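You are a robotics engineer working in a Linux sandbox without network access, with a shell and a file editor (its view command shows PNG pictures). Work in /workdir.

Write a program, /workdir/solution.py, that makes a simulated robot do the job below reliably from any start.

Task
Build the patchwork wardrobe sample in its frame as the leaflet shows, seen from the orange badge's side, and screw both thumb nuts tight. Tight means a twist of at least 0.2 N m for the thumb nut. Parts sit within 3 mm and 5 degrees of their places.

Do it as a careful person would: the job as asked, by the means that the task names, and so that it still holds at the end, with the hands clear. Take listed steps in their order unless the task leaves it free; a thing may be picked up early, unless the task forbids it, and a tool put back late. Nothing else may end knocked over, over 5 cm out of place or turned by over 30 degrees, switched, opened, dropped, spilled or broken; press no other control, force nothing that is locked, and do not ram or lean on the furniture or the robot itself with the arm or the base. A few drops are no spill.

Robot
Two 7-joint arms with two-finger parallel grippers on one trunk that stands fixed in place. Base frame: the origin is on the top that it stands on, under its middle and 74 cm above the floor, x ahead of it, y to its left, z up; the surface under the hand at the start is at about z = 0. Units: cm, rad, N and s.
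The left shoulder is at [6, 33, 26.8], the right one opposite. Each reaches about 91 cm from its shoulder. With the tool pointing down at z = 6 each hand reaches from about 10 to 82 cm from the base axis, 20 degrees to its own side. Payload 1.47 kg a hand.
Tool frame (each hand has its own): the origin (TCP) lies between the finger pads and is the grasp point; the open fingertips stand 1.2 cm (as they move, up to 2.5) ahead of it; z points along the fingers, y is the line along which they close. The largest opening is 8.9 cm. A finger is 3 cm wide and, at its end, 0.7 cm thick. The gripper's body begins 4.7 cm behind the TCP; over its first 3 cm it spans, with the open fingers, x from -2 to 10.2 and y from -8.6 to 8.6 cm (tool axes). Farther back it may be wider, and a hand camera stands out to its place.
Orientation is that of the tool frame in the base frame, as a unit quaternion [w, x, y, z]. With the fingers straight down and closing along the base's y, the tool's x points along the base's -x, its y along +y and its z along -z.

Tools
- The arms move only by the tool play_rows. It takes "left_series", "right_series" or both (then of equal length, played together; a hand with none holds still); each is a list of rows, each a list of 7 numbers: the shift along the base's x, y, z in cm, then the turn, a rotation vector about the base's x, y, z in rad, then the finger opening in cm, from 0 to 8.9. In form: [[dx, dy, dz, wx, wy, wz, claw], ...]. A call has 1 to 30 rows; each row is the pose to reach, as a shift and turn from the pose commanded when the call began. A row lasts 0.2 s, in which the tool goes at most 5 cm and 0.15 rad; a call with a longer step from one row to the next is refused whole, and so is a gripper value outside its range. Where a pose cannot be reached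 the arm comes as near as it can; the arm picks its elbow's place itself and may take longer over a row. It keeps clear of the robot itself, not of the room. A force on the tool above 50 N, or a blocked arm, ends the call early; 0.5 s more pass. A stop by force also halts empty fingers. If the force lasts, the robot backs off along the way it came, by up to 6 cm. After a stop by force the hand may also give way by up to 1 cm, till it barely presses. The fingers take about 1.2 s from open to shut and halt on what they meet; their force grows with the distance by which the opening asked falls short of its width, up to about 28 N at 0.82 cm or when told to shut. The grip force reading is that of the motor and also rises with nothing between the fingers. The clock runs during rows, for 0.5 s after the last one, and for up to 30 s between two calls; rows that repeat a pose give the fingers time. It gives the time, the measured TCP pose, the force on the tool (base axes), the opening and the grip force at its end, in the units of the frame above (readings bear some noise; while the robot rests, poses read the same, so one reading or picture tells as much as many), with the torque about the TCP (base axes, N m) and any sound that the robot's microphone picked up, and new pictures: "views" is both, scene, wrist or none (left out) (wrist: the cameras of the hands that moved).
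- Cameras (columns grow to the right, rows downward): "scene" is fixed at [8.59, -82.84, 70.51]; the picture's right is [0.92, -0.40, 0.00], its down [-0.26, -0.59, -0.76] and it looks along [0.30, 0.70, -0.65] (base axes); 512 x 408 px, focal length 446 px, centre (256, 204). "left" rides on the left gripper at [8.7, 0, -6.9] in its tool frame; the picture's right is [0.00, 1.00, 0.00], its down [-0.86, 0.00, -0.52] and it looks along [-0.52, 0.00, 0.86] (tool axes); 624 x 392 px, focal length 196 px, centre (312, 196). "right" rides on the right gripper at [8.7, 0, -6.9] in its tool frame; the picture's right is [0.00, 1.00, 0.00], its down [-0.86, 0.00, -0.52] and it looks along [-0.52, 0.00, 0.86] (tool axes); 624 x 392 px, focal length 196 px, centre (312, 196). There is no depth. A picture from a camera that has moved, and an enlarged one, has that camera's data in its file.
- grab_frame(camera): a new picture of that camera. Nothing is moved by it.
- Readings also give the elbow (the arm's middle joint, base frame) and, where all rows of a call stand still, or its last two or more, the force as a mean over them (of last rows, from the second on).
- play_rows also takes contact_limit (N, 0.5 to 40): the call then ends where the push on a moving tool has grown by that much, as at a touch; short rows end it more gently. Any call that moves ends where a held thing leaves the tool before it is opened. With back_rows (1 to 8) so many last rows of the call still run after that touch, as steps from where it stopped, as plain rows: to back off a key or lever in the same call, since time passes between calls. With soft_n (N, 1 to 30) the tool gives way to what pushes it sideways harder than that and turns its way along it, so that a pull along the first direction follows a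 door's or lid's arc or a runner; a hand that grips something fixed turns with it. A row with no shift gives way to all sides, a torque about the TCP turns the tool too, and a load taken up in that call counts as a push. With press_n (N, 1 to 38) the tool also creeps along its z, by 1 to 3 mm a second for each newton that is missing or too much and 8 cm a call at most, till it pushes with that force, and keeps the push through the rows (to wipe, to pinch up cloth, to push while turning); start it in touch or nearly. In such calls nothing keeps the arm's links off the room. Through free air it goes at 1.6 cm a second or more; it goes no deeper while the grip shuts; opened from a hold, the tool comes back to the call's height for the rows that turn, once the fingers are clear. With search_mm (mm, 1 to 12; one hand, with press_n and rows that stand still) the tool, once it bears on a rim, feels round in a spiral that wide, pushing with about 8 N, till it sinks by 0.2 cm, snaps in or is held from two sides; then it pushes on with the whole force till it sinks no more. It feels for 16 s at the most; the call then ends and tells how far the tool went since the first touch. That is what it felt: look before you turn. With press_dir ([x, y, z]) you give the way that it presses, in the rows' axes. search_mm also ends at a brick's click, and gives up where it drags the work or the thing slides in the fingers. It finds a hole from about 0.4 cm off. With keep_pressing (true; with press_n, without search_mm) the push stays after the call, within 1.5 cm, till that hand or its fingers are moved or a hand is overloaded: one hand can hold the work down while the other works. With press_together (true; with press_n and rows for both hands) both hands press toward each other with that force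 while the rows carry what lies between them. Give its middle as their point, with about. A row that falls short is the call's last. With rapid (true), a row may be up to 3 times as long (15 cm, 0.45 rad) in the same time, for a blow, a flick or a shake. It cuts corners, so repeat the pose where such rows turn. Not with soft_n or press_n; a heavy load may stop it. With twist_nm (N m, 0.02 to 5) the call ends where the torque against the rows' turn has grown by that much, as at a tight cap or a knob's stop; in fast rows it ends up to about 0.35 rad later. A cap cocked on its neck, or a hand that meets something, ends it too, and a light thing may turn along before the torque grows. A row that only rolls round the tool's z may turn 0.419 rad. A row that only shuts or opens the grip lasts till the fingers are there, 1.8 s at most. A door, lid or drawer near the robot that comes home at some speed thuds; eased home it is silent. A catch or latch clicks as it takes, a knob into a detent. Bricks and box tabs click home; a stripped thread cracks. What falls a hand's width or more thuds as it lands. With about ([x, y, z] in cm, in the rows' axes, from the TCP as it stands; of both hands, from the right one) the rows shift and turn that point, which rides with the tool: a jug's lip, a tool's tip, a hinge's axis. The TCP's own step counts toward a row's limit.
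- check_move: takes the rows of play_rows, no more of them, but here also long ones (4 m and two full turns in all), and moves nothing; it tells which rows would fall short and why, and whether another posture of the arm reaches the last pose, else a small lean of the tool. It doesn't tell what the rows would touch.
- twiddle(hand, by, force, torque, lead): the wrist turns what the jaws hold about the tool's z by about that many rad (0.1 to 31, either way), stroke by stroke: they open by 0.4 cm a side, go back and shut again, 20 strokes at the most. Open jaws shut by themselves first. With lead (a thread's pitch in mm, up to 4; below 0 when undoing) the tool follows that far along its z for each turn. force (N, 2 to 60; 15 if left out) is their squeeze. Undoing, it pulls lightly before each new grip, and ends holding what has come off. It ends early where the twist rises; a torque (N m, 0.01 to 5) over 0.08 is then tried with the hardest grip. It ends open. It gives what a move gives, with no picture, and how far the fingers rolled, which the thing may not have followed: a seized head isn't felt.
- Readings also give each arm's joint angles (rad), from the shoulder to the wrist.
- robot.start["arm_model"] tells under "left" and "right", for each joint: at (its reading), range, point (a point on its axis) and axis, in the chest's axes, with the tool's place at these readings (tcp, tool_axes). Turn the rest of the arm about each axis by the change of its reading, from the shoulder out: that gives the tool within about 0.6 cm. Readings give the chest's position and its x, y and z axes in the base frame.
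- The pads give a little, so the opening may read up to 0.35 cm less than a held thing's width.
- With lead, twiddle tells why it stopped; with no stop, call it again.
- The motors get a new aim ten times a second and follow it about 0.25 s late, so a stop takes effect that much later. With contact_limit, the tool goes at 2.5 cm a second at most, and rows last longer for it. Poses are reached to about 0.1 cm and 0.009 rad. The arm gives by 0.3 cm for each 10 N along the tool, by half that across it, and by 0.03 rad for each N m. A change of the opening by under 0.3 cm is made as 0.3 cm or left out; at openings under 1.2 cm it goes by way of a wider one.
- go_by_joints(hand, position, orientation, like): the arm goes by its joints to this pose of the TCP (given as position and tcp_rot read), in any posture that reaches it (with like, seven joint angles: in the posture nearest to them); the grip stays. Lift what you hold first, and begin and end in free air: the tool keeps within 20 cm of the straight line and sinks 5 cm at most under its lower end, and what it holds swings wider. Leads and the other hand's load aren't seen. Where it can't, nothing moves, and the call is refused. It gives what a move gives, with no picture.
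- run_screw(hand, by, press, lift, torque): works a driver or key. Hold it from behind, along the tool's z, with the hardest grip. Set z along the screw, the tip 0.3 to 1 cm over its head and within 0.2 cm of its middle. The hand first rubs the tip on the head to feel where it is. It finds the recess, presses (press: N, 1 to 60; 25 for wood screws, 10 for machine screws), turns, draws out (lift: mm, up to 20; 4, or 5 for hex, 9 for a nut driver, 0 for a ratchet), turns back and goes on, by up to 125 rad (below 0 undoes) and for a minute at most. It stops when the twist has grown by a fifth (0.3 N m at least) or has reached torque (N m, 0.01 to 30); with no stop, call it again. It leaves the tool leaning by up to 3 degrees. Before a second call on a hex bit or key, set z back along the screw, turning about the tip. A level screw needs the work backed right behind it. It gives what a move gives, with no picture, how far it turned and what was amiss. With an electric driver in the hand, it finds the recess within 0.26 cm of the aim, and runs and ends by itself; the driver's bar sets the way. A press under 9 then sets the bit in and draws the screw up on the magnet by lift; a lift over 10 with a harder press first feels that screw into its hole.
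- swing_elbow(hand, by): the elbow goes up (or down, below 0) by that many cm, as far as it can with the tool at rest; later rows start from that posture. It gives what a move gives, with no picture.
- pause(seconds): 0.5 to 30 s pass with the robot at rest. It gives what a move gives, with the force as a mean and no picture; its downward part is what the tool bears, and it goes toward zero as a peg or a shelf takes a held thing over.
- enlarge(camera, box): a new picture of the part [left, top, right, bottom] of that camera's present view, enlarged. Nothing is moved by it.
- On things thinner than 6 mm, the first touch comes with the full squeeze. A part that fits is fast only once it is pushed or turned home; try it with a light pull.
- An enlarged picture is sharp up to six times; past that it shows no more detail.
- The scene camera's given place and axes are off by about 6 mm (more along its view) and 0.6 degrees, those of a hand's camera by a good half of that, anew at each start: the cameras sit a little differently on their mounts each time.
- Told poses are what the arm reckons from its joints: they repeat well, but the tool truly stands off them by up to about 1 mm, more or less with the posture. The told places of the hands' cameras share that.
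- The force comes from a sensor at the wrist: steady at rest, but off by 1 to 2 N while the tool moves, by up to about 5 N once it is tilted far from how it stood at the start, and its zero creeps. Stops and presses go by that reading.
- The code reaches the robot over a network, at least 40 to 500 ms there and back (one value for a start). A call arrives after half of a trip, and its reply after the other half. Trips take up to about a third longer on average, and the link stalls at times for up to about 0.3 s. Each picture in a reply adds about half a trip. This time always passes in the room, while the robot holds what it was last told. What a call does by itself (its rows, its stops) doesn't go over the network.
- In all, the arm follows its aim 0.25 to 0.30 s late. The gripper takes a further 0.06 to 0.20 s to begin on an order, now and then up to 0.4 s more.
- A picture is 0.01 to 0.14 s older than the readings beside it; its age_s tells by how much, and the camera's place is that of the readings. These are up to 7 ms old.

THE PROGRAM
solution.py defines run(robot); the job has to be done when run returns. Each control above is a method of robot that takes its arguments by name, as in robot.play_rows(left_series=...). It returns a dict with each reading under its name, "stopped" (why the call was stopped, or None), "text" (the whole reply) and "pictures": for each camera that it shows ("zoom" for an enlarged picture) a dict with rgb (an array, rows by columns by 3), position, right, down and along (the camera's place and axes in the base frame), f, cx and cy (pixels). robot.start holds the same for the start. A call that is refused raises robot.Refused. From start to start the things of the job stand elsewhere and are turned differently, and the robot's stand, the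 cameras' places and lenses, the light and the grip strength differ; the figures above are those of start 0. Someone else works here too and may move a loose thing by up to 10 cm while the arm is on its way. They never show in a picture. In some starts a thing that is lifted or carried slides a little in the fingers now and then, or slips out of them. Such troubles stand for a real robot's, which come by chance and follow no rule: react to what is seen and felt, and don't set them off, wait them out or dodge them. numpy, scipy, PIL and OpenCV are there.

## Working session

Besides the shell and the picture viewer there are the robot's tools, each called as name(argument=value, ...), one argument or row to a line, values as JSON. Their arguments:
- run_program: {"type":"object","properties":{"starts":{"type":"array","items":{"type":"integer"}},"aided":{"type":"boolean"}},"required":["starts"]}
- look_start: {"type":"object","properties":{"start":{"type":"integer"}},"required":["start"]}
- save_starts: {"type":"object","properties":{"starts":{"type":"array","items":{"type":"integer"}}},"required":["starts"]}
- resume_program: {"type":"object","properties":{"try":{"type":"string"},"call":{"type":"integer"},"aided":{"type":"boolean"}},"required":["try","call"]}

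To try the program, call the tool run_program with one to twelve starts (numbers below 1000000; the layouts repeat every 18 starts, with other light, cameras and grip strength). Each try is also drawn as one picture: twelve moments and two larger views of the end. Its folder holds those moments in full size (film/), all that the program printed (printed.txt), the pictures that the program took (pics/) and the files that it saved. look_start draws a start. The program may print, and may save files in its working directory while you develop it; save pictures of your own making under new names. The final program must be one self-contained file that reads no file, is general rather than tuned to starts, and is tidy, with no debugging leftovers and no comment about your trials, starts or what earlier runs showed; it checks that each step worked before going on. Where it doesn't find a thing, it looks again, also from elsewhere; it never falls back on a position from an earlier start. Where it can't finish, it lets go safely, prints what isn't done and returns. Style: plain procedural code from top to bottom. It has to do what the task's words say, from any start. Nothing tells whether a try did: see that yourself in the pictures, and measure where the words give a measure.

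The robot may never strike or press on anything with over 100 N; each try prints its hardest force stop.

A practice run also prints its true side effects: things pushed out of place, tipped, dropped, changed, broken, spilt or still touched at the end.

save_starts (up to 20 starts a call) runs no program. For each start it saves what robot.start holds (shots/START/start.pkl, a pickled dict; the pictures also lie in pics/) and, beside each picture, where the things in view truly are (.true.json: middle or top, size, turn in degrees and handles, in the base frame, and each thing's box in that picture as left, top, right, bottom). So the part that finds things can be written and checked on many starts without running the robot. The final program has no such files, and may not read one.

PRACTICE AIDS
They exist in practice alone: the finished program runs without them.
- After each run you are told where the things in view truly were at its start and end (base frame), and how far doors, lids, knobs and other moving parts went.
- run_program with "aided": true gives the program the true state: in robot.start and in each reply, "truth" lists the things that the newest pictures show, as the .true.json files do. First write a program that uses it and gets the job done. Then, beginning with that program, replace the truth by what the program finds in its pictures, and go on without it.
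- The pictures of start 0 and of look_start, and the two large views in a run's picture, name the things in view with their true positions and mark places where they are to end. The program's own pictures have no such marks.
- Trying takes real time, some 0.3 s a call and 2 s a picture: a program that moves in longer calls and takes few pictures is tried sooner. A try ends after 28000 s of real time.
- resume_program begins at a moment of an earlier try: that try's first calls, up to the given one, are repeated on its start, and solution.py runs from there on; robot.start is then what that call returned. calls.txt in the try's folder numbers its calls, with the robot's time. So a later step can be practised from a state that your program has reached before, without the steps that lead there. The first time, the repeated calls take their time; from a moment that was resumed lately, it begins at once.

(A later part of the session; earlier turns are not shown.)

```bash
cd /workdir && cat src/k_lost.py
```

```text
# ---------------------------------------------------------------- finding a part that fell or was moved

VOXEL = 0.4
SWARM = 20000


def covered_by(picture, things):
    """Which pixels the boxes of these parts, each given as (kind, pose), cover."""
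    mask = np.zeros(picture["rgb"].shape[:2], np.float32)
    for kind, pose in things:
        corners = corners_of(kind, pose, 0.25)
        if view_of(picture, corners)[1].any():
            cv2.fillConvexPoly(mask, cv2.convexHull(np.int32(project(picture, corners))), 1)
    return mask


def likeness(colours, name):
    """From 1 down to 0.1: how well colours, taken against the table's, suit any face of a part of this colour."""
    usual, spread = COLOURS[name]
    off = colours @ np.float32([[1, 0, 0], [-1, 1, 1], [0, -1, 0]]) - usual
    off[..., 2] = np.maximum(2 * (off[..., 2] - 0.3), -off[..., 2] - 0.6).clip(0)
    return np.clip(1.6 - 0.4 * np.linalg.norm(off / spread, axis=-1), 0.1, 1)


def new_in(picture, old, colour, blanked):
    """How surely each pixel shows something of this colour that the old picture, with some parts blanked, does not."""
    corners = np.float32([[100, 100], [500, 100], [500, 300], [100, 300]])
    before = project(old, np.array([on_plane(picture, pixel, 1.0) for pixel in corners]))
    warp = cv2.getPerspectiveTransform(np.float32(before - 0.5), corners - 0.5)
    then = cv2.warpPerspective(old["rgb"], warp, old["rgb"].shape[1::-1], borderMode=cv2.BORDER_REPLICATE)
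    then, now = (cv2.GaussianBlur(np.log(rgb.astype(np.float32) + 10), (0, 0), 0.8) - state["table"][picture["hand"]]
                 for rgb in (then, picture["rgb"]))
    then[covered_by(picture, blanked) > 0] = 0
    mix = np.float32([[1, -1, 0], [0, 1, -1], [0, 0.35, 0]]).T
    change = np.min([np.linalg.norm((now - np.roll(then, (x, y), (0, 1))) @ mix, axis=2)
                     for x in (-1, 0, 1) for y in (-1, 0, 1)], axis=0)
    return np.float32(np.clip(17 * change - 0.6, 0, 1) * ~looks_bare(now) * likeness(now, colour))


def newly_filled(pictures, part, corner, counts):
    """For a block of space, the share of the views in which each cell lies in line with something new."""
    cells = np.float32(corner + VOXEL * np.indices(counts).reshape(3, counts[0], -1).transpose(1, 2, 0))
    total, weights = np.zeros(cells.shape[:2]), np.full(cells.shape[:2], 0.2)
    alike, explained = [], list(state["seated"])
    explained += [(other["kind"], other["pose"]) for other in state["parts"] if other["colour"] == part["colour"]]
    for kind, colour, pose in state["first parts"]:
        if all(np.linalg.norm(pose[0] - other["pose"][0]) > 1 for other in state["parts"]):
            (alike if (kind, colour) == (part["kind"], part["colour"]) else explained).append((kind, pose))
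    for picture, old in zip(pictures, state["first pictures"]):
        pixels, weight = view_of(picture, cells)
        if weight.max() > 0.1:
            weight *= 1 - sample(covered_by(picture, explained), pixels)[..., 0]
            total += weight * sample(new_in(picture, old, part["colour"], alike), pixels)[..., 0]
            weights += weight
    return (total / weights).reshape(counts)


def resting_turns(chance, count):
    """Turns, by chance, in which a box lies about level on any of its faces."""
    return (Rotation.from_rotvec(chance.normal(size=(count, 3)) * [0.22, 0.22, 0])
            * Rotation.from_rotvec(chance.uniform(-np.pi, np.pi, (count, 1)) * UP)
            * FACES[chance.integers(len(FACES), size=count)])


def fittest(middles, scores, count, district):
    """Which are the best so many, with no more than a fifth of them from one district."""
    order = np.argsort(-scores)
    place = (middles[order, :2] // district) @ [1, 1000]
    by_place, rank = np.argsort(place, kind="stable"), np.zeros(len(order))
    rank[by_place] = np.arange(len(order)) - np.searchsorted(place[by_place], place[by_place])
    return order[rank < count / 5][:count]


def climb(kind, rate, middles, turns, steps, district):
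    """Improves a swarm of boxes by chance steps, dropping the worst; gives their middles, turns and scores."""
    size, chance, scores = np.array(SIZE[kind]), np.random.default_rng(0), rate(middles, turns)
    lever = (np.roll(size, 1) + np.roll(size, 2)) / 2
    for step in steps:
        best = fittest(middles, scores, int(400 + 4000 * step ** 2), district)
        middles, turns, scores = middles[best], turns[best], scores[best]
        moved = middles + 0.6 * step * chance.normal(size=middles.shape)
        turned = turns * Rotation.from_rotvec(step * chance.normal(size=middles.shape) / lever)
        tried = rate(moved, turned)
        better = tried > scores
        middles[better], scores = moved[better], np.maximum(tried, scores)
        turns = Rotation.from_quat(np.where(better[:, None], turned.as_quat(), turns.as_quat()))
    return middles, turns, scores


def distinct_poses(kind, middles, turns, scores):
    """The unlike poses in a swarm, each with its score, the best first."""
    found = []
    for i in np.argsort(-scores):
        pose = compose((middles[i], turns[i].as_matrix()), (SIZE[kind][2] / 2 * UP, np.eye(3)))
        if len(found) < 120 and all(unlike(kind, pose, other) > 0.6 for _, other in found):
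            found.append((scores[i], pose))
    return found


def likely_poses(kind, filled, corner):
    """The poses in which a part's box best covers the newly filled space, each with a score."""
    def rate(middles, turns):
        cells = (middles[:, None] + points @ turns.as_matrix().transpose(0, 2, 1) - corner) / VOXEL
        lowest = middles[:, 2] - np.abs(turns.as_matrix()[:, 2]) @ size / 2
        floating = (np.abs(lowest) + np.maximum(lowest - 2, 0)).clip(0, 6)
        return ndimage.map_coordinates(filled, cells.transpose(2, 0, 1), order=1) @ weights - 0.04 * floating

    size, chance = np.array(SIZE[kind]), np.random.default_rng(0)
    inside = lattice(np.linspace(0.2 - s / 2, s / 2 - 0.2, min(int(s / 1.5) + 2, 9)) for s in size)
    outside = np.concatenate([inside[inside[:, i] * s == inside[:, i].max()] + s * 1.2 * np.eye(3)[i]
                              for i in range(3) for s in (-1, 1)])
    points = np.concatenate([inside, outside])
    weights = np.r_[np.full(len(inside), 1 / len(inside)), np.full(len(outside), -0.5 / len(outside))]
    odds = ndimage.gaussian_filter(filled, 1.0).ravel() ** 5 + 1e-12
    cells = np.unravel_index(chance.choice(len(odds), SWARM, p=odds / odds.sum()), filled.shape)
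    middles, turns = corner + VOXEL * np.transpose(cells), resting_turns(chance, SWARM)
    return distinct_poses(kind, *climb(kind, rate, middles, turns, np.geomspace(0.8, 0.05, 80), 12.0))


def edge_maps(picture, colour, blur):
    """Blurred maps of a picture: its edges' doubled direction (two of them), their density, and the colour's likeness."""
    colours = cv2.GaussianBlur(np.log(picture["rgb"].astype(np.float32) + 10), (0, 0), 1.0)
    colours -= state["table"][picture["hand"]]
    doubled = ((cv2.Scharr(colours, -1, 1, 0) + 1j * cv2.Scharr(colours, -1, 0, 1)) ** 2).sum(2)
    doubled *= 0.9 * blur / (cv2.dilate(np.abs(doubled), np.ones((5, 5))) + 1.0)
    maps = np.dstack([doubled.real, doubled.imag, np.abs(doubled), likeness(colours, colour) * ~looks_bare(colours)])
    maps = cv2.GaussianBlur(np.float32(maps), (0, 0), blur)
    maps[..., :3] /= np.maximum(maps[..., 2:3], 1)
    return maps


def outlined_poses(pictures, part, middle):
    """The poses near a place in which a part's box has edges round it, and its colour and no edges within."""
    def rate(middles, turns):
        axes, score = turns.as_matrix(), 0
        spots = middles[:, None] + points @ axes.transpose(0, 2, 1)
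        for picture, field in zip(pictures, fields):
            one, other, within = np.split(project(picture, spots), [len(ends), 2 * len(ends)], axis=1)
            shown = (((picture["position"] - middles)[:, None] @ axes) * sides > size / 2).any(2)
            wanted = -np.exp(2j * np.angle((other - one) @ [1, 1j]))
            edges = ((sample(field, (one + other) / 2)[..., :2] @ [1, -1j]) * wanted).real * in_view(picture, one)
            score += (edges * shown).sum(1) / shown.sum(1)
            score += sample(field, within)[..., 2:].mean(1) @ [-0.5 * (len(inside) > 3), 0.5]
        lowest = middles[:, 2] - np.abs(axes[:, 2]) @ size / 2
        return score / len(pictures) - 0.1 * np.abs(lowest - lowest.clip(0, 1.7))

    kind, size, chance = part["kind"], np.array(SIZE[part["kind"]]), np.random.default_rng(0)
    sides = [side for side in lattice([(-1, 0, 1)] * 3) if np.count_nonzero(side) == 2]
    lines = [strokes([(side + s * (side == 0)) * size / 2 for s in (-1, 1)], size.max() / 4.9) for side in sides]
    ends, sides = np.concatenate(lines), np.repeat(sides, [len(line) for line in lines], axis=0)
    inside = lattice(np.linspace(-0.3 * s, 0.3 * s, 3) if s > 2.5 else [0] for s in size)
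    points = np.concatenate([ends[:, 0], ends[:, 1], inside])
    middles, turns = middle + 2.5 * chance.normal(size=(SWARM, 3)), resting_turns(chance, SWARM)
    middles[:, 2] = np.abs(turns.as_matrix()[:, 2]) @ size / 2 + chance.uniform(0, 1.7, SWARM)
    for blur, first, last in ((0.45, 0.9, 0.35), (0.22, 0.35, 0.15), (0.1, 0.15, 0.04)):
        fields = [edge_maps(view, part["colour"], blur * view["f"] / np.linalg.norm(view["position"] - middle))
                  for view in pictures]
        middles, turns, scores = climb(kind, rate, middles, turns, np.geomspace(first, last, 26), 2.0)
    return [pose for _, pose in distinct_poses(kind, middles, turns, scores)[:3]]


def unlike(kind, pose, other):
    """How far a part's corners in one pose lie from the nearest of those in another."""
    return np.linalg.norm(corners_of(kind, pose)[:, None] - corners_of(kind, other), axis=2).min(1).max()


def fit_pose(pictures, kind, pose, shift, tilt):
    """Fits a part's whole pose, known to about this shift and tilt, to pictures; also gives how well it fits."""
    def moved(figures):
        return middle + figures[:3] + turn(figures[3:]) @ (pose[0] - middle), turn(figures[3:]) @ pose[1]

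    middle = corners_of(kind, pose).mean(0)
    views = [dict(view, shape=part_seen_from(kind, (view["position"] - pose[0]) @ pose[1])) for view in pictures]
    figures, share = fit_outline(views, lambda figures, view: posed(view["shape"], moved(figures)), np.zeros(6),
                                 np.r_[shift * np.ones(3), tilt * np.ones(3)], [(np.max(shift), 0.3), (0.2, 0.2), *FINE])
    return moved(figures), share


def turned_ways(kind, pose):
    """The poses that fill about the same space as this one, but show otherwise."""
    size, found = np.array(SIZE[kind]), {}
    for face in FACES.as_matrix().round():
        if np.abs(np.abs(face @ size) - size).max() < 1.0:
            ends = face[:, 2] * (kind in ("stile", "nut"))
            found[(*np.abs(face @ size), *ends)] = with_axes(kind, pose, pose[1] @ face)
    return list(found.values())


def levelled(kind, pose):
    """The nearest pose, with the same middle, in which one of the part's faces is level."""
    upward = max((*pose[1].T, *-pose[1].T), key=lambda axis: axis[2])
    return with_axes(kind, pose, turn(shortest_turn(upward, UP)) @ pose[1])


def lying_flat(kind, pose):
    """The nearest pose in which a part rests with a face on the table; an upright stile does so in its stand."""
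    pose = levelled(kind, pose)
    floor = STAND_FLOOR * (kind == "stile" and pose[1][2, 2] > 0.5)
    return shifted(pose, (floor - corners_of(kind, pose)[:, 2].min()) * UP)


def best_fit(pictures, kind, guesses):
    """The pose near any of the guesses that suits the pictures best, and how well; lying flat is the likelier."""
    ways = [way for pose in guesses for way in turned_ways(kind, pose)]
    flat = [fit_pose(pictures, kind, lying_flat(kind, way), [0.7, 0.7, 0.03], [0.003, 0.003, 0.15]) for way in ways]
    free = [fit_pose(pictures, kind, way, 0.5, 0.15) for way in ways]
    free += [fit_pose(pictures, kind, levelled(kind, way), 0.6, 0.05) for way in ways]
    free += [fit_pose(pictures, kind, shifted(pose, rise * UP), 0.4, 0.08) for rise in (-0.4, 0, 0.4)
             for pose, _ in sorted(free, key=lambda fit: -fit[1])[:3]]
    return max(flat + [(pose, share - 0.08) for pose, share in free], key=lambda fit: fit[1])


def close_pictures(corners):
    """Enlarged pictures of a place from several sides."""
    middle, pictures = corners.mean(0), []
    for hand in sorted(HANDS, key=lambda hand: abs(polar(hand, middle)[0] - 42)):
        if len(pictures) < 3:
            park(OTHER[hand])
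            relax(hand)
            for roll in (-2.1, -0.7, 0.7, 2.1):
                pose = viewpoint(hand, middle, polar(hand, middle)[1] + roll, 41.0)
                if (in_reach(hand, *pose) and polar(OTHER[hand], pose[0])[0] > 27
                        and can_follow(hand, route(hand, state["aim"][hand], pose, 33.0))):
                    travel(hand, pose)
                    pictures += zoom_pictures(hand, corners)
    return pictures


def noted(part, pose):
    """The part's record for a pose in which it was found."""
    kind, height = part["kind"], SIZE[part["kind"]][2]
    if kind not in ("stile", "nut") and pose[1][2, 2] < 0:
        pose = compose(pose, (-height * UP, turn([np.pi, 0, 0])))
    rest, floor = ("stand", STAND_FLOOR) if kind == "stile" else ("table", 0.0)
    if pose[1][2, 2] < np.cos(0.08) or abs(pose[0][2] - height - floor) > 0.2:
        return dict(part, pose=pose, rest="fallen")
    return dict(part, pose=(pose[0], turn(shortest_turn(pose[1][:, 2], UP)) @ pose[1]), rest=rest)


def doubt_about(part, pose, pictures):
    """What speaks against a place for the part: the frame, other parts, or another colour in the pictures."""
    kind = part["kind"]
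    inner = posed(0.6 * cube(0 * UP, SIZE[kind]) - SIZE[kind][2] / 2 * UP, pose)
    inner = np.linspace(inner, inner[::-1], 5).reshape(-1, 3)
    colours = [seen_from_above(view, inner[None])[0][0] - state["table"][view["hand"]] for view in pictures]
    others = state["seated"] + [(other["kind"], other["pose"]) for other in state["parts"]]
    print("  like", np.round([likeness(c, part["colour"]).mean() for c in colours], 2), round(clearance(inner, [frame_box(4.5, 20.0, 1.6), frame_box(1.2, 19.0, SILL)]), 1))  # DEV
    if (all(likeness(colour, part["colour"]).mean() < 0.55 for colour in colours)
            or clearance(inner, [frame_box(4.5, 20.0, 1.6), frame_box(1.2, 19.0, SILL)]) < -0.2
            or any(unlike(kind, pose, other) < 0.8 for name, other in others if name == kind)):
        return 1.0
    within = [(np.abs(posed(inner, inverse(other)) + SIZE[name][2] / 2 * UP) < np.divide(SIZE[name], 2)).all(1).mean()
              for name, other in others]
    return min(max(within, default=0), 0.3)


def places_to_look(part, near, pictures):
    """Round by round, groups of poses to try for a lost part: where it stood, near where it was lost, farther off."""
    kind, tried = part["kind"], []
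    stood = state["empty stands"] if kind == "stile" else [part["pose"]] if "pose" in part else []
    upright = [found["pose"] for found in find_parts(pictures, [(kind, part["colour"])])]
    upright += [pose for pose in stood if all(unlike(kind, pose, other) > 1 for other in upright)]
    for half in (26.0, 50.0):
        corner = np.r_[near[:2] - half, 0]
        filled = newly_filled(pictures, part, corner, (int(2 * half / VOXEL),) * 2 + (int(24 / VOXEL),))
        guesses, groups = [pose for score, pose in likely_poses(kind, filled, corner) if score > 0.25], []
        for pose in guesses:
            if len(groups) < 4 and all(unlike(kind, pose, other) > 4 for other in tried):
                tried.append(pose)
                groups.append([other for other in guesses if unlike(kind, other, pose) < 3][:6])
        yield groups[:1] + [[pose] for pose in upright] + groups[1:]
        upright = []


def look_closely(part, guesses):
    """The part's pose near these guesses, and how sure it is."""
    kind, corners = part["kind"], corners_of(part["kind"], guesses[0], 2.0)
    views = close_pictures(corners)
    if not views:
        return None, 0
    pose, share = best_fit(views, kind, guesses + ([] if kind == "nut" else outlined_poses(views, part, corners.mean(0))))
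    print("! SEARCH", kind, corners_of(kind, pose).mean(0).round(1), pose[1][2].round(2), round(share, 2), round(doubt_about(part, pose, views), 2))  # DEV
    return pose, share - doubt_about(part, pose, views)


def search(part, near):
    """Looks over the table for a lost part, and closely at the likely places; tells whether it was found."""
    pictures = look_round(state["first shift"])
    map_table(pictures)
    best, enough = (None, 0.45), 0.7 if part["kind"] in BARS else 0.6
    for groups in places_to_look(part, near, pictures):
        for guesses in groups:
            if best[1] < enough:
                best = max(best, look_closely(part, guesses), key=lambda found: found[1])
        if best[0]:
            state["parts"].append(noted(part, best[0]))
            state["empty stands"] = [pose for pose in state["empty stands"] if np.linalg.norm(pose[0] - best[0][0]) > 2]
            return True
    return False
```

```bash
cd /workdir && cat src/a_head.py src/b_motion.py src/c_camera.py
```

```text
"""Builds the patchwork wardrobe sample: stiles, panels and strips, top rail, thumb nuts.

Lengths are in cm and angles in rad. Everything is found with the hand cameras, whose
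mounts are first calibrated on the frame. A pose is a pair (position, axes). A hand's
"bearing" is the direction, seen from above, in which its camera stands out (the tool's x).
A part's own origin is the middle of its top face; the fingers close along its y.
The frame's x points away from the badge and its y to the left.
"""
from collections import Counter
from itertools import chain, islice, product

import cv2
import numpy as np
from scipy import fft, ndimage
from scipy.optimize import least_squares
from scipy.spatial.distance import cdist
from scipy.spatial.transform import Rotation

HANDS = ("right", "left")
OTHER = {"right": "left", "left": "right"}
SIDE = {"right": -1.0, "left": 1.0}
SHOULDER = {"right": np.array([6.0, -33.0, 26.8]), "left": np.array([6.0, 33.0, 26.8])}
CAMERA = np.array([8.7, 0.0, -6.9])
CAMERA_AXES = np.array([[0.0, -0.8563, -0.5165], [1.0, 0.0, 0.0], [0.0, -0.5165, 0.8563]])
WIDE_OPEN = 8.9
FELL_SHORT = "the arm fell short"
UP = np.array([0.0, 0.0, 1.0])
SIGNS = np.array(list(product((-1, 1), repeat=3)))
FACES = Rotation.create_group("O")    # the 24 ways to lay a box down

# The leaflet's steps, each a list of (kind, colour, bay or side), with the left one as 1 and the right one as -1.
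STRIPS = [("strip", "brass", 1), ("strip", "brass", 0), ("strip", "brass", -1)]
LEAFLET = [[("stile", "metal", 1), ("stile", "metal", -1)],
           [("tall", "dark", 1), ("medium", "red", 0), ("medium", "white", -1)], STRIPS,
           [("medium", "brown", 1), ("tall", "white", 0), ("low", "brown", -1)], STRIPS,
           [("low", "white", 1), ("low", "dark", 0), ("tall", "red", -1)],
           [("rail", "metal", 0)], [("nut", "black", 1), ("nut", "black", -1)]]
SIZE = {"strip": (11.0, 1.0, 1.2), "low": (11.0, 1.0, 2.8), "medium": (11.0, 1.0, 4.4), "tall": (11.0, 1.0, 6.8),
        "stile": (1.9, 2.0, 18.6), "rail": (38.0, 2.2, 1.3), "nut": (2.6, 2.6, 1.65)}
PANELS = ("low", "medium", "tall")
BARS = ("strip", *PANELS)
BEVEL = 0.04
BAY_PITCH = 11.92
SILL = 4.0          # height of the bottom rail, on which the panels stand
STILE_TOP = 20.4
POST_TOP = 20.5
STUD_TOP = 23.2
RACK_FLOOR = 0.6
STAND_FLOOR = 0.8
EASEL_TOP = 27.5

robot = None
state = {}


class Trouble(Exception):
    """A step did not work."""


def check(condition, complaint):
    if not condition:
        raise Trouble(complaint)


# ---------------------------------------------------------------- poses and moves

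def wrap(angle):
    return (angle + np.pi) % (2 * np.pi) - np.pi


def heading(angle):
    return np.array([np.cos(angle), np.sin(angle), 0.0])


def turn(vector):
    return Rotation.from_rotvec(vector).as_matrix()


def turn_vector(matrix):
    return Rotation.from_matrix(matrix).as_rotvec()


def compose(outer, inner):
    return outer[0] + outer[1] @ inner[0], outer[1] @ inner[1]


def inverse(pose):
    return -pose[0] @ pose[1], pose[1].T


def posed(points, pose):
    return points @ pose[1].T + pose[0]


def backed(pose, distance):
    """The tool's pose drawn back along the fingers."""
    return pose[0] - distance * pose[1][:, 2], pose[1]


def shifted(pose, shift):
    return pose[0] + shift, pose[1]


def pointing_down(bearing):
    """Tool axes with the fingers straight down and the camera towards the bearing."""
    return np.column_stack([heading(bearing), heading(bearing - np.pi / 2), -UP])


def shortest_turn(start, end):
    """The least rotation vector that takes one direction into another."""
    axis = np.cross(start, end)
    size = np.linalg.norm(axis)
    return axis / size * np.arctan2(size, start @ end) if size > 1e-9 else np.zeros(3)


def lean_and_bearing(axes):
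    lean = shortest_turn(-UP, axes[:, 2])
    x = turn(-lean) @ axes[:, 0]
    return lean, np.arctan2(x[1], x[0])


def polar(hand, position):
    """Radius and azimuth of a point about the hand's shoulder."""
    d = position[:2] - SHOULDER[hand][:2]
    return np.hypot(*d), np.arctan2(d[1], d[0])


def around(hand, radius, azimuth, height):
    return SHOULDER[hand] * [1, 1, 0] + radius * heading(azimuth) + height * UP


def measured(hand):
    w, x, y, z = state["reply"][hand + "_tcp_rot"]
    return np.array(state["reply"][hand + "_position"]), Rotation.from_quat([x, y, z, w]).as_matrix()


def finger_gap(hand):
    return state["reply"][hand + "_finger_gap"]


def holding(hand):
    return bool(state["held"]) and state["held"]["hand"] == hand


def as_rows(hand, poses):
    """Rows for the poses, with turns that run on smoothly past half a turn."""
    (origin, origin_axes), rows, last = state["aim"][hand], [], np.zeros(3)
    for position, axes in poses:
        w = turn_vector(axes @ origin_axes.T)
        whole_turn = 2 * np.pi * w / max(np.linalg.norm(w), 1e-9)
        last = min((w, w - whole_turn), key=lambda option: np.linalg.norm(option - last))
        rows.append([float(v) for v in (*(position - origin), *last, state["claw"][hand])])
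    return rows


def play(hand, poses, **options):
    """Plays poses (position, axes) as rows; gives why the arm stopped short, or None."""
    for first in range(0, len(poses), 30):
        chunk = poses[first:first + 30]
        start = state["aim"][hand]
        state["reply"] = robot.play_rows(**{hand + "_series": as_rows(hand, chunk)}, **options)
        position, axes = measured(hand)
        goal, goal_axes = chunk[-1]
        error, twist = position - goal, turn_vector(axes @ goal_axes.T)
        stopped = state["reply"]["stopped"]
        if not stopped and np.linalg.norm(error) < 0.5 and np.linalg.norm(twist) < 0.04:
            state["aim"][hand] = goal + 0.15 * error, turn(0.15 * twist) @ goal_axes
            continue
        state["aim"][hand] = position, axes
        if stopped and "row's line" in stopped:
            line = straight([start] + chunk, 0.02, 0.002)
            state["aim"][hand] = min(line, key=lambda pose: np.linalg.norm(pose[0] - position))
        return stopped or FELL_SHORT
    return None


def straight(poses, step, turn_step=0.12):
    """Poses along straight lines through the given ones, in steps no longer than asked."""
    out = []
    for (p0, axes0), (p1, axes1) in zip(poses, poses[1:]):
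        w = turn_vector(axes1 @ axes0.T)
        n = int(max(np.linalg.norm(p1 - p0) / step, np.linalg.norm(w) / turn_step)) + 1
        out += [(p0 + (p1 - p0) * i / n, turn(w * i / n) @ axes0) for i in range(1, n + 1)]
    return out


def move(hand, position, axes=None, step=2.5, rest=0, **options):
    """Goes straight to a pose and rests there for some rows."""
    axes = state["aim"][hand][1] if axes is None else axes
    poses = straight([state["aim"][hand], (position, axes)], step)
    return play(hand, poses + poses[-1:] * rest, **options)


def settle(hand, pose, tries=3):
    """Goes to a pose and trims what the readings show to be left over."""
    aim = pose
    for _ in range(tries):
        move(hand, *aim)
        position, axes = measured(hand)
        error, twist = pose[0] - position, turn_vector(pose[1] @ axes.T)
        if np.linalg.norm(error[:2]) < 0.05 and np.abs(twist).max() < 0.0035:
            return
        aim = aim[0] + 0.7 * error, turn(0.7 * twist) @ aim[1]


def set_claw(hand, opening):
    state["claw"][hand] = opening
    return play(hand, [state["aim"][hand]] * 2)


def wrist_roll(hand, position, axes):
    """The camera's bearing from the arm's outward direction; the wrist ends near half a turn."""
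    return wrap(lean_and_bearing(axes)[1] - polar(hand, position)[1])


def eased_wrist(hand, share):
    """Upright tool axes that take this share of its winding out of the last joint."""
    winding = SIDE[hand] * state["reply"][hand + "_joint angles"][6]
    return pointing_down(lean_and_bearing(measured(hand)[1])[1] - share * winding)


def wrist_centre(hand, position, axes):
    outward = heading(polar(hand, position - 24.7 * axes[:, 2])[1])
    across = outward - axes[:, 2] * (outward @ axes[:, 2])
    return position - 24.7 * axes[:, 2] - 7.6 * across / np.linalg.norm(across)


def elbow_when_up(hand, pose):
    wrist = wrist_centre(hand, *pose)
    span = np.linalg.norm(wrist - SHOULDER[hand])
    way = (wrist - SHOULDER[hand]) / span
    along = np.clip((span ** 2 + 29.8 ** 2 - 35.1 ** 2) / (2 * span), -29.8, 29.8)
    above = (UP - way * way[2]) / np.hypot(*way[:2])
    return SHOULDER[hand] + along * way + np.sqrt(29.8 ** 2 - along ** 2) * above


def beyond_table(hand, pose):
    """How far the hand, or what it holds, juts out past the table's far edge toward the wall."""
    points = np.concatenate([cube([2.8, 0, -8], [15.2, 10.4, 8]), cube([0, 0, -25], [9, 9, 0])])
    if holding(hand):
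        points = np.concatenate([points, corners_of(state["held"]["part"]["kind"], state["held"]["pose"])])
    return posed(points, pose)[:, 0].max() - state["far edge"]


def in_reach(hand, position, axes):
    arm = wrist_centre(hand, position, axes) - SHOULDER[hand]
    return (15.0 < np.linalg.norm(arm) < 64.0 and np.hypot(*arm[:2]) > 11.0
            and abs(wrist_roll(hand, position, axes)) < 2.8 and beyond_table(hand, (position, axes)) < 0.5)


def highest(radius):
    """How high the TCP gets at this radius, pointing down."""
    return 2.1 + np.sqrt(max(63.5 ** 2 - (radius - 7.6) ** 2, 0))


def farthest(height):
    return 7.6 + np.sqrt(63.5 ** 2 - (height - 2.1) ** 2)


def swing(hand, corners):
    """Poses through the given ones that swing about the shoulder and keep within the wrist's range."""
    figures = [np.r_[polar(hand, p), p[2], wrist_roll(hand, p, axes), lean_and_bearing(axes)[0]]
               for p, axes in corners]
    poses = corners[:1]
    for start, end in zip(figures, figures[1:]):
        change = end - start
        shift = np.linalg.norm(change[:3] * [1, max(start[0], end[0]), 1])
        twist = abs(change[1] + change[3]) + np.linalg.norm(change[4:])
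        if shift > 0.05 or twist > 0.005:
            for t in [*np.linspace(0, 1, int(max(shift / 3.8, twist / 0.13)) + 2)[1:], 1.0]:
                radius, azimuth, height, roll, *lean = start + t * change
                pose = around(hand, radius, azimuth, height), turn(lean) @ pointing_down(azimuth + roll)
                poses.append(shifted(pose, -max(beyond_table(hand, pose) - 0.5, 0) * heading(0)))
    return straight(poses + corners[-1:], 4.8, 0.145)


def way_up(hand, pose, height):
    """The corners of the way from a pose up to a travelling height."""
    radius, azimuth = polar(hand, pose[0])
    if pose[0][2] >= height and radius <= farthest(height):
        return [pose]
    radius = max(radius, 25.0)
    upright = pointing_down(lean_and_bearing(pose[1])[1])
    return [pose, (around(hand, radius, azimuth, max(min(height, highest(radius)), pose[0][2])), upright),
            (around(hand, min(radius, farthest(height)), azimuth, height), upright)]


def route(hand, start, end, height):
    return swing(hand, way_up(hand, start, height) + way_up(hand, end, height)[::-1])


def can_follow(hand, poses):
    """Whether the arm can follow the poses from where it is without meeting the robot itself."""
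    spaced = [poses[i] for i in np.unique(np.linspace(0, len(poses) - 1, 30).round().astype(int))]
    try:
        text = robot.check_move(**{hand + "_series": as_rows(hand, spaced)})["text"]
    except robot.Refused as refusal:
        text = str(refusal)
    if "every row is in reach" not in text: print("CANNOT", hand, poses[-1][0].round(), text[text.find("("):][:70])  # DEV
    return "every row is in reach" in text


def raise_elbow(hand):
    """Swings the elbow back up where it has sunk sideways toward the work."""
    sunk = elbow_when_up(hand, measured(hand))[2] - state["reply"][hand + "_elbow"][2]
    if sunk > 4.0:
        print("ELBOW", hand, round(sunk), state["reply"][hand + "_joint angles"], end=" ")  # DEV
        state["reply"] = robot.swing_elbow(hand=hand, by=float(sunk - 0.5))
        print(round(elbow_when_up(hand, measured(hand))[2] - state["reply"][hand + "_elbow"][2]), state["reply"][hand + "_joint angles"], state["reply"]["stopped"], np.round(measured(hand)[0] - state["aim"][hand][0], 2))  # DEV


def travel(hand, pose, height=33.0):
    """Goes up to a travelling height, across, and down to a pose; an empty arm that gets stuck up there frees itself."""
    down = way_up(hand, pose, height)[::-1]
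    for corners in [way_up(hand, state["aim"][hand], height) + down[:1]] + [down] * (len(down) > 1):
        stopped = play(hand, swing(hand, [state["aim"][hand]] + corners[1:]))
        if stopped: print("SHORT", measured(hand)[0], state["reply"][hand + "_joint angles"], [l for l in state["reply"]["text"].split("\n") if len(l) > 75 and "axes" not in l])  # DEV
        if stopped == FELL_SHORT and not holding(hand) and state["aim"][hand][0][2] > 32:
            unwind(hand, SIDE[hand] * np.clip(SIDE[hand] * polar(hand, state["aim"][hand][0])[1], 0, 1.6))
        check(not stopped, f"the {hand} hand did not get to {np.round(pose[0])}: {stopped}")
        raise_elbow(hand)


def park(hand):
    """Takes the hand out to its side, clear of the work and of the other arm."""
    pose = around(hand, 42.0, 1.6 * SIDE[hand], 38.0), pointing_down(1.6 * SIDE[hand])
    if np.linalg.norm(state["aim"][hand][0] - pose[0]) > 2.0:
        travel(hand, pose)


def usual_joints(hand, azimuth):
    third = -0.42 * (SIDE[hand] * azimuth + 0.7)
    return [-SIDE[hand] * azimuth - third, -0.2, third, 1.7, 0.0, 1.6, 0.0]


def unwind(hand, azimuth):
    """Takes the arm by its joints into its usual posture, with the hand high over the table."""
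    x, y, z, w = Rotation.from_matrix(pointing_down(azimuth)).as_quat().tolist()
    state["reply"] = robot.go_by_joints(hand=hand, position=around(hand, 42.0, azimuth, 42.0).tolist(),
                                        orientation=[w, x, y, z], like=usual_joints(hand, float(azimuth)))
    state["aim"][hand] = measured(hand)
    print("UNWIND", hand, state["reply"][hand + "_joint angles"], state["reply"]["stopped"])  # DEV


def relax(hand):
    """Brings an empty arm back to its usual posture if its joints have wound away from it."""
    azimuth = polar(hand, state["aim"][hand][0])[1]
    if abs(state["reply"][hand + "_joint angles"][2] - usual_joints(hand, azimuth)[2]) > 0.7:
        travel(hand, (around(hand, 42.0, azimuth, 42.0), pointing_down(azimuth)))
        unwind(hand, azimuth)


# ---------------------------------------------------------------- cameras

def keep_picture(hand, picture):
    picture = dict(picture, hand=hand)
    picture["told"] = np.column_stack([picture["right"], picture["down"], picture["along"]])
    return picture


def zoom_pictures(hand, points, most=6.0):
    """A list with an enlarged picture that just holds the points; empty if they are out of view."""
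    position, axes = measured(hand)
    view = dict(hand=hand, position=position + axes @ CAMERA, told=axes @ CAMERA_AXES, **state["lens"][hand])
    pixels = project(view, np.reshape(points, (-1, 3)))
    low, high = np.clip(pixels.min(0), 0, [624, 392]), np.clip(pixels.max(0), 0, [624, 392])
    if (high - low).min() <= 0:
        return []
    width = int(np.clip(max(*((high - low) * [1, 624 / 392]), 624 / most), 0, 624))
    size = np.array([width, int(width * 392 / 624)])
    corner = np.clip((low + high - size) / 2, 0, [624, 392] - size).astype(int)
    box = [int(v) for v in (*corner, *(corner + size))]
    return [keep_picture(hand, robot.enlarge(camera=hand, box=box)["pictures"]["zoom"])]


def camera_pose(picture, mount=None):
    mount = state["mount"][picture["hand"]] if mount is None else mount
    return picture["position"] + picture["told"] @ mount[:3], picture["told"] @ turn(mount[3:])


def project(picture, points, mount=None):
    centre, axes = camera_pose(picture, mount)
    d = (points - centre) @ axes
    return d[..., :2] / np.maximum(d[..., 2:], 0.01) * picture["f"] + [picture["cx"], picture["cy"]]


def on_plane(picture, pixel, height):
    """Where the ray through a pixel meets a level plane."""
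    centre, axes = camera_pose(picture)
    ray = axes @ [pixel[0] - picture["cx"], pixel[1] - picture["cy"], picture["f"]]
    return centre + ray * (height - centre[2]) / ray[2]


def lattice(values):
    """All points with these values of x, y and z."""
    return np.array(list(product(*values)))


def cube(centre, size):
    """The eight corners of an upright box."""
    return centre + SIGNS * size / 2
```

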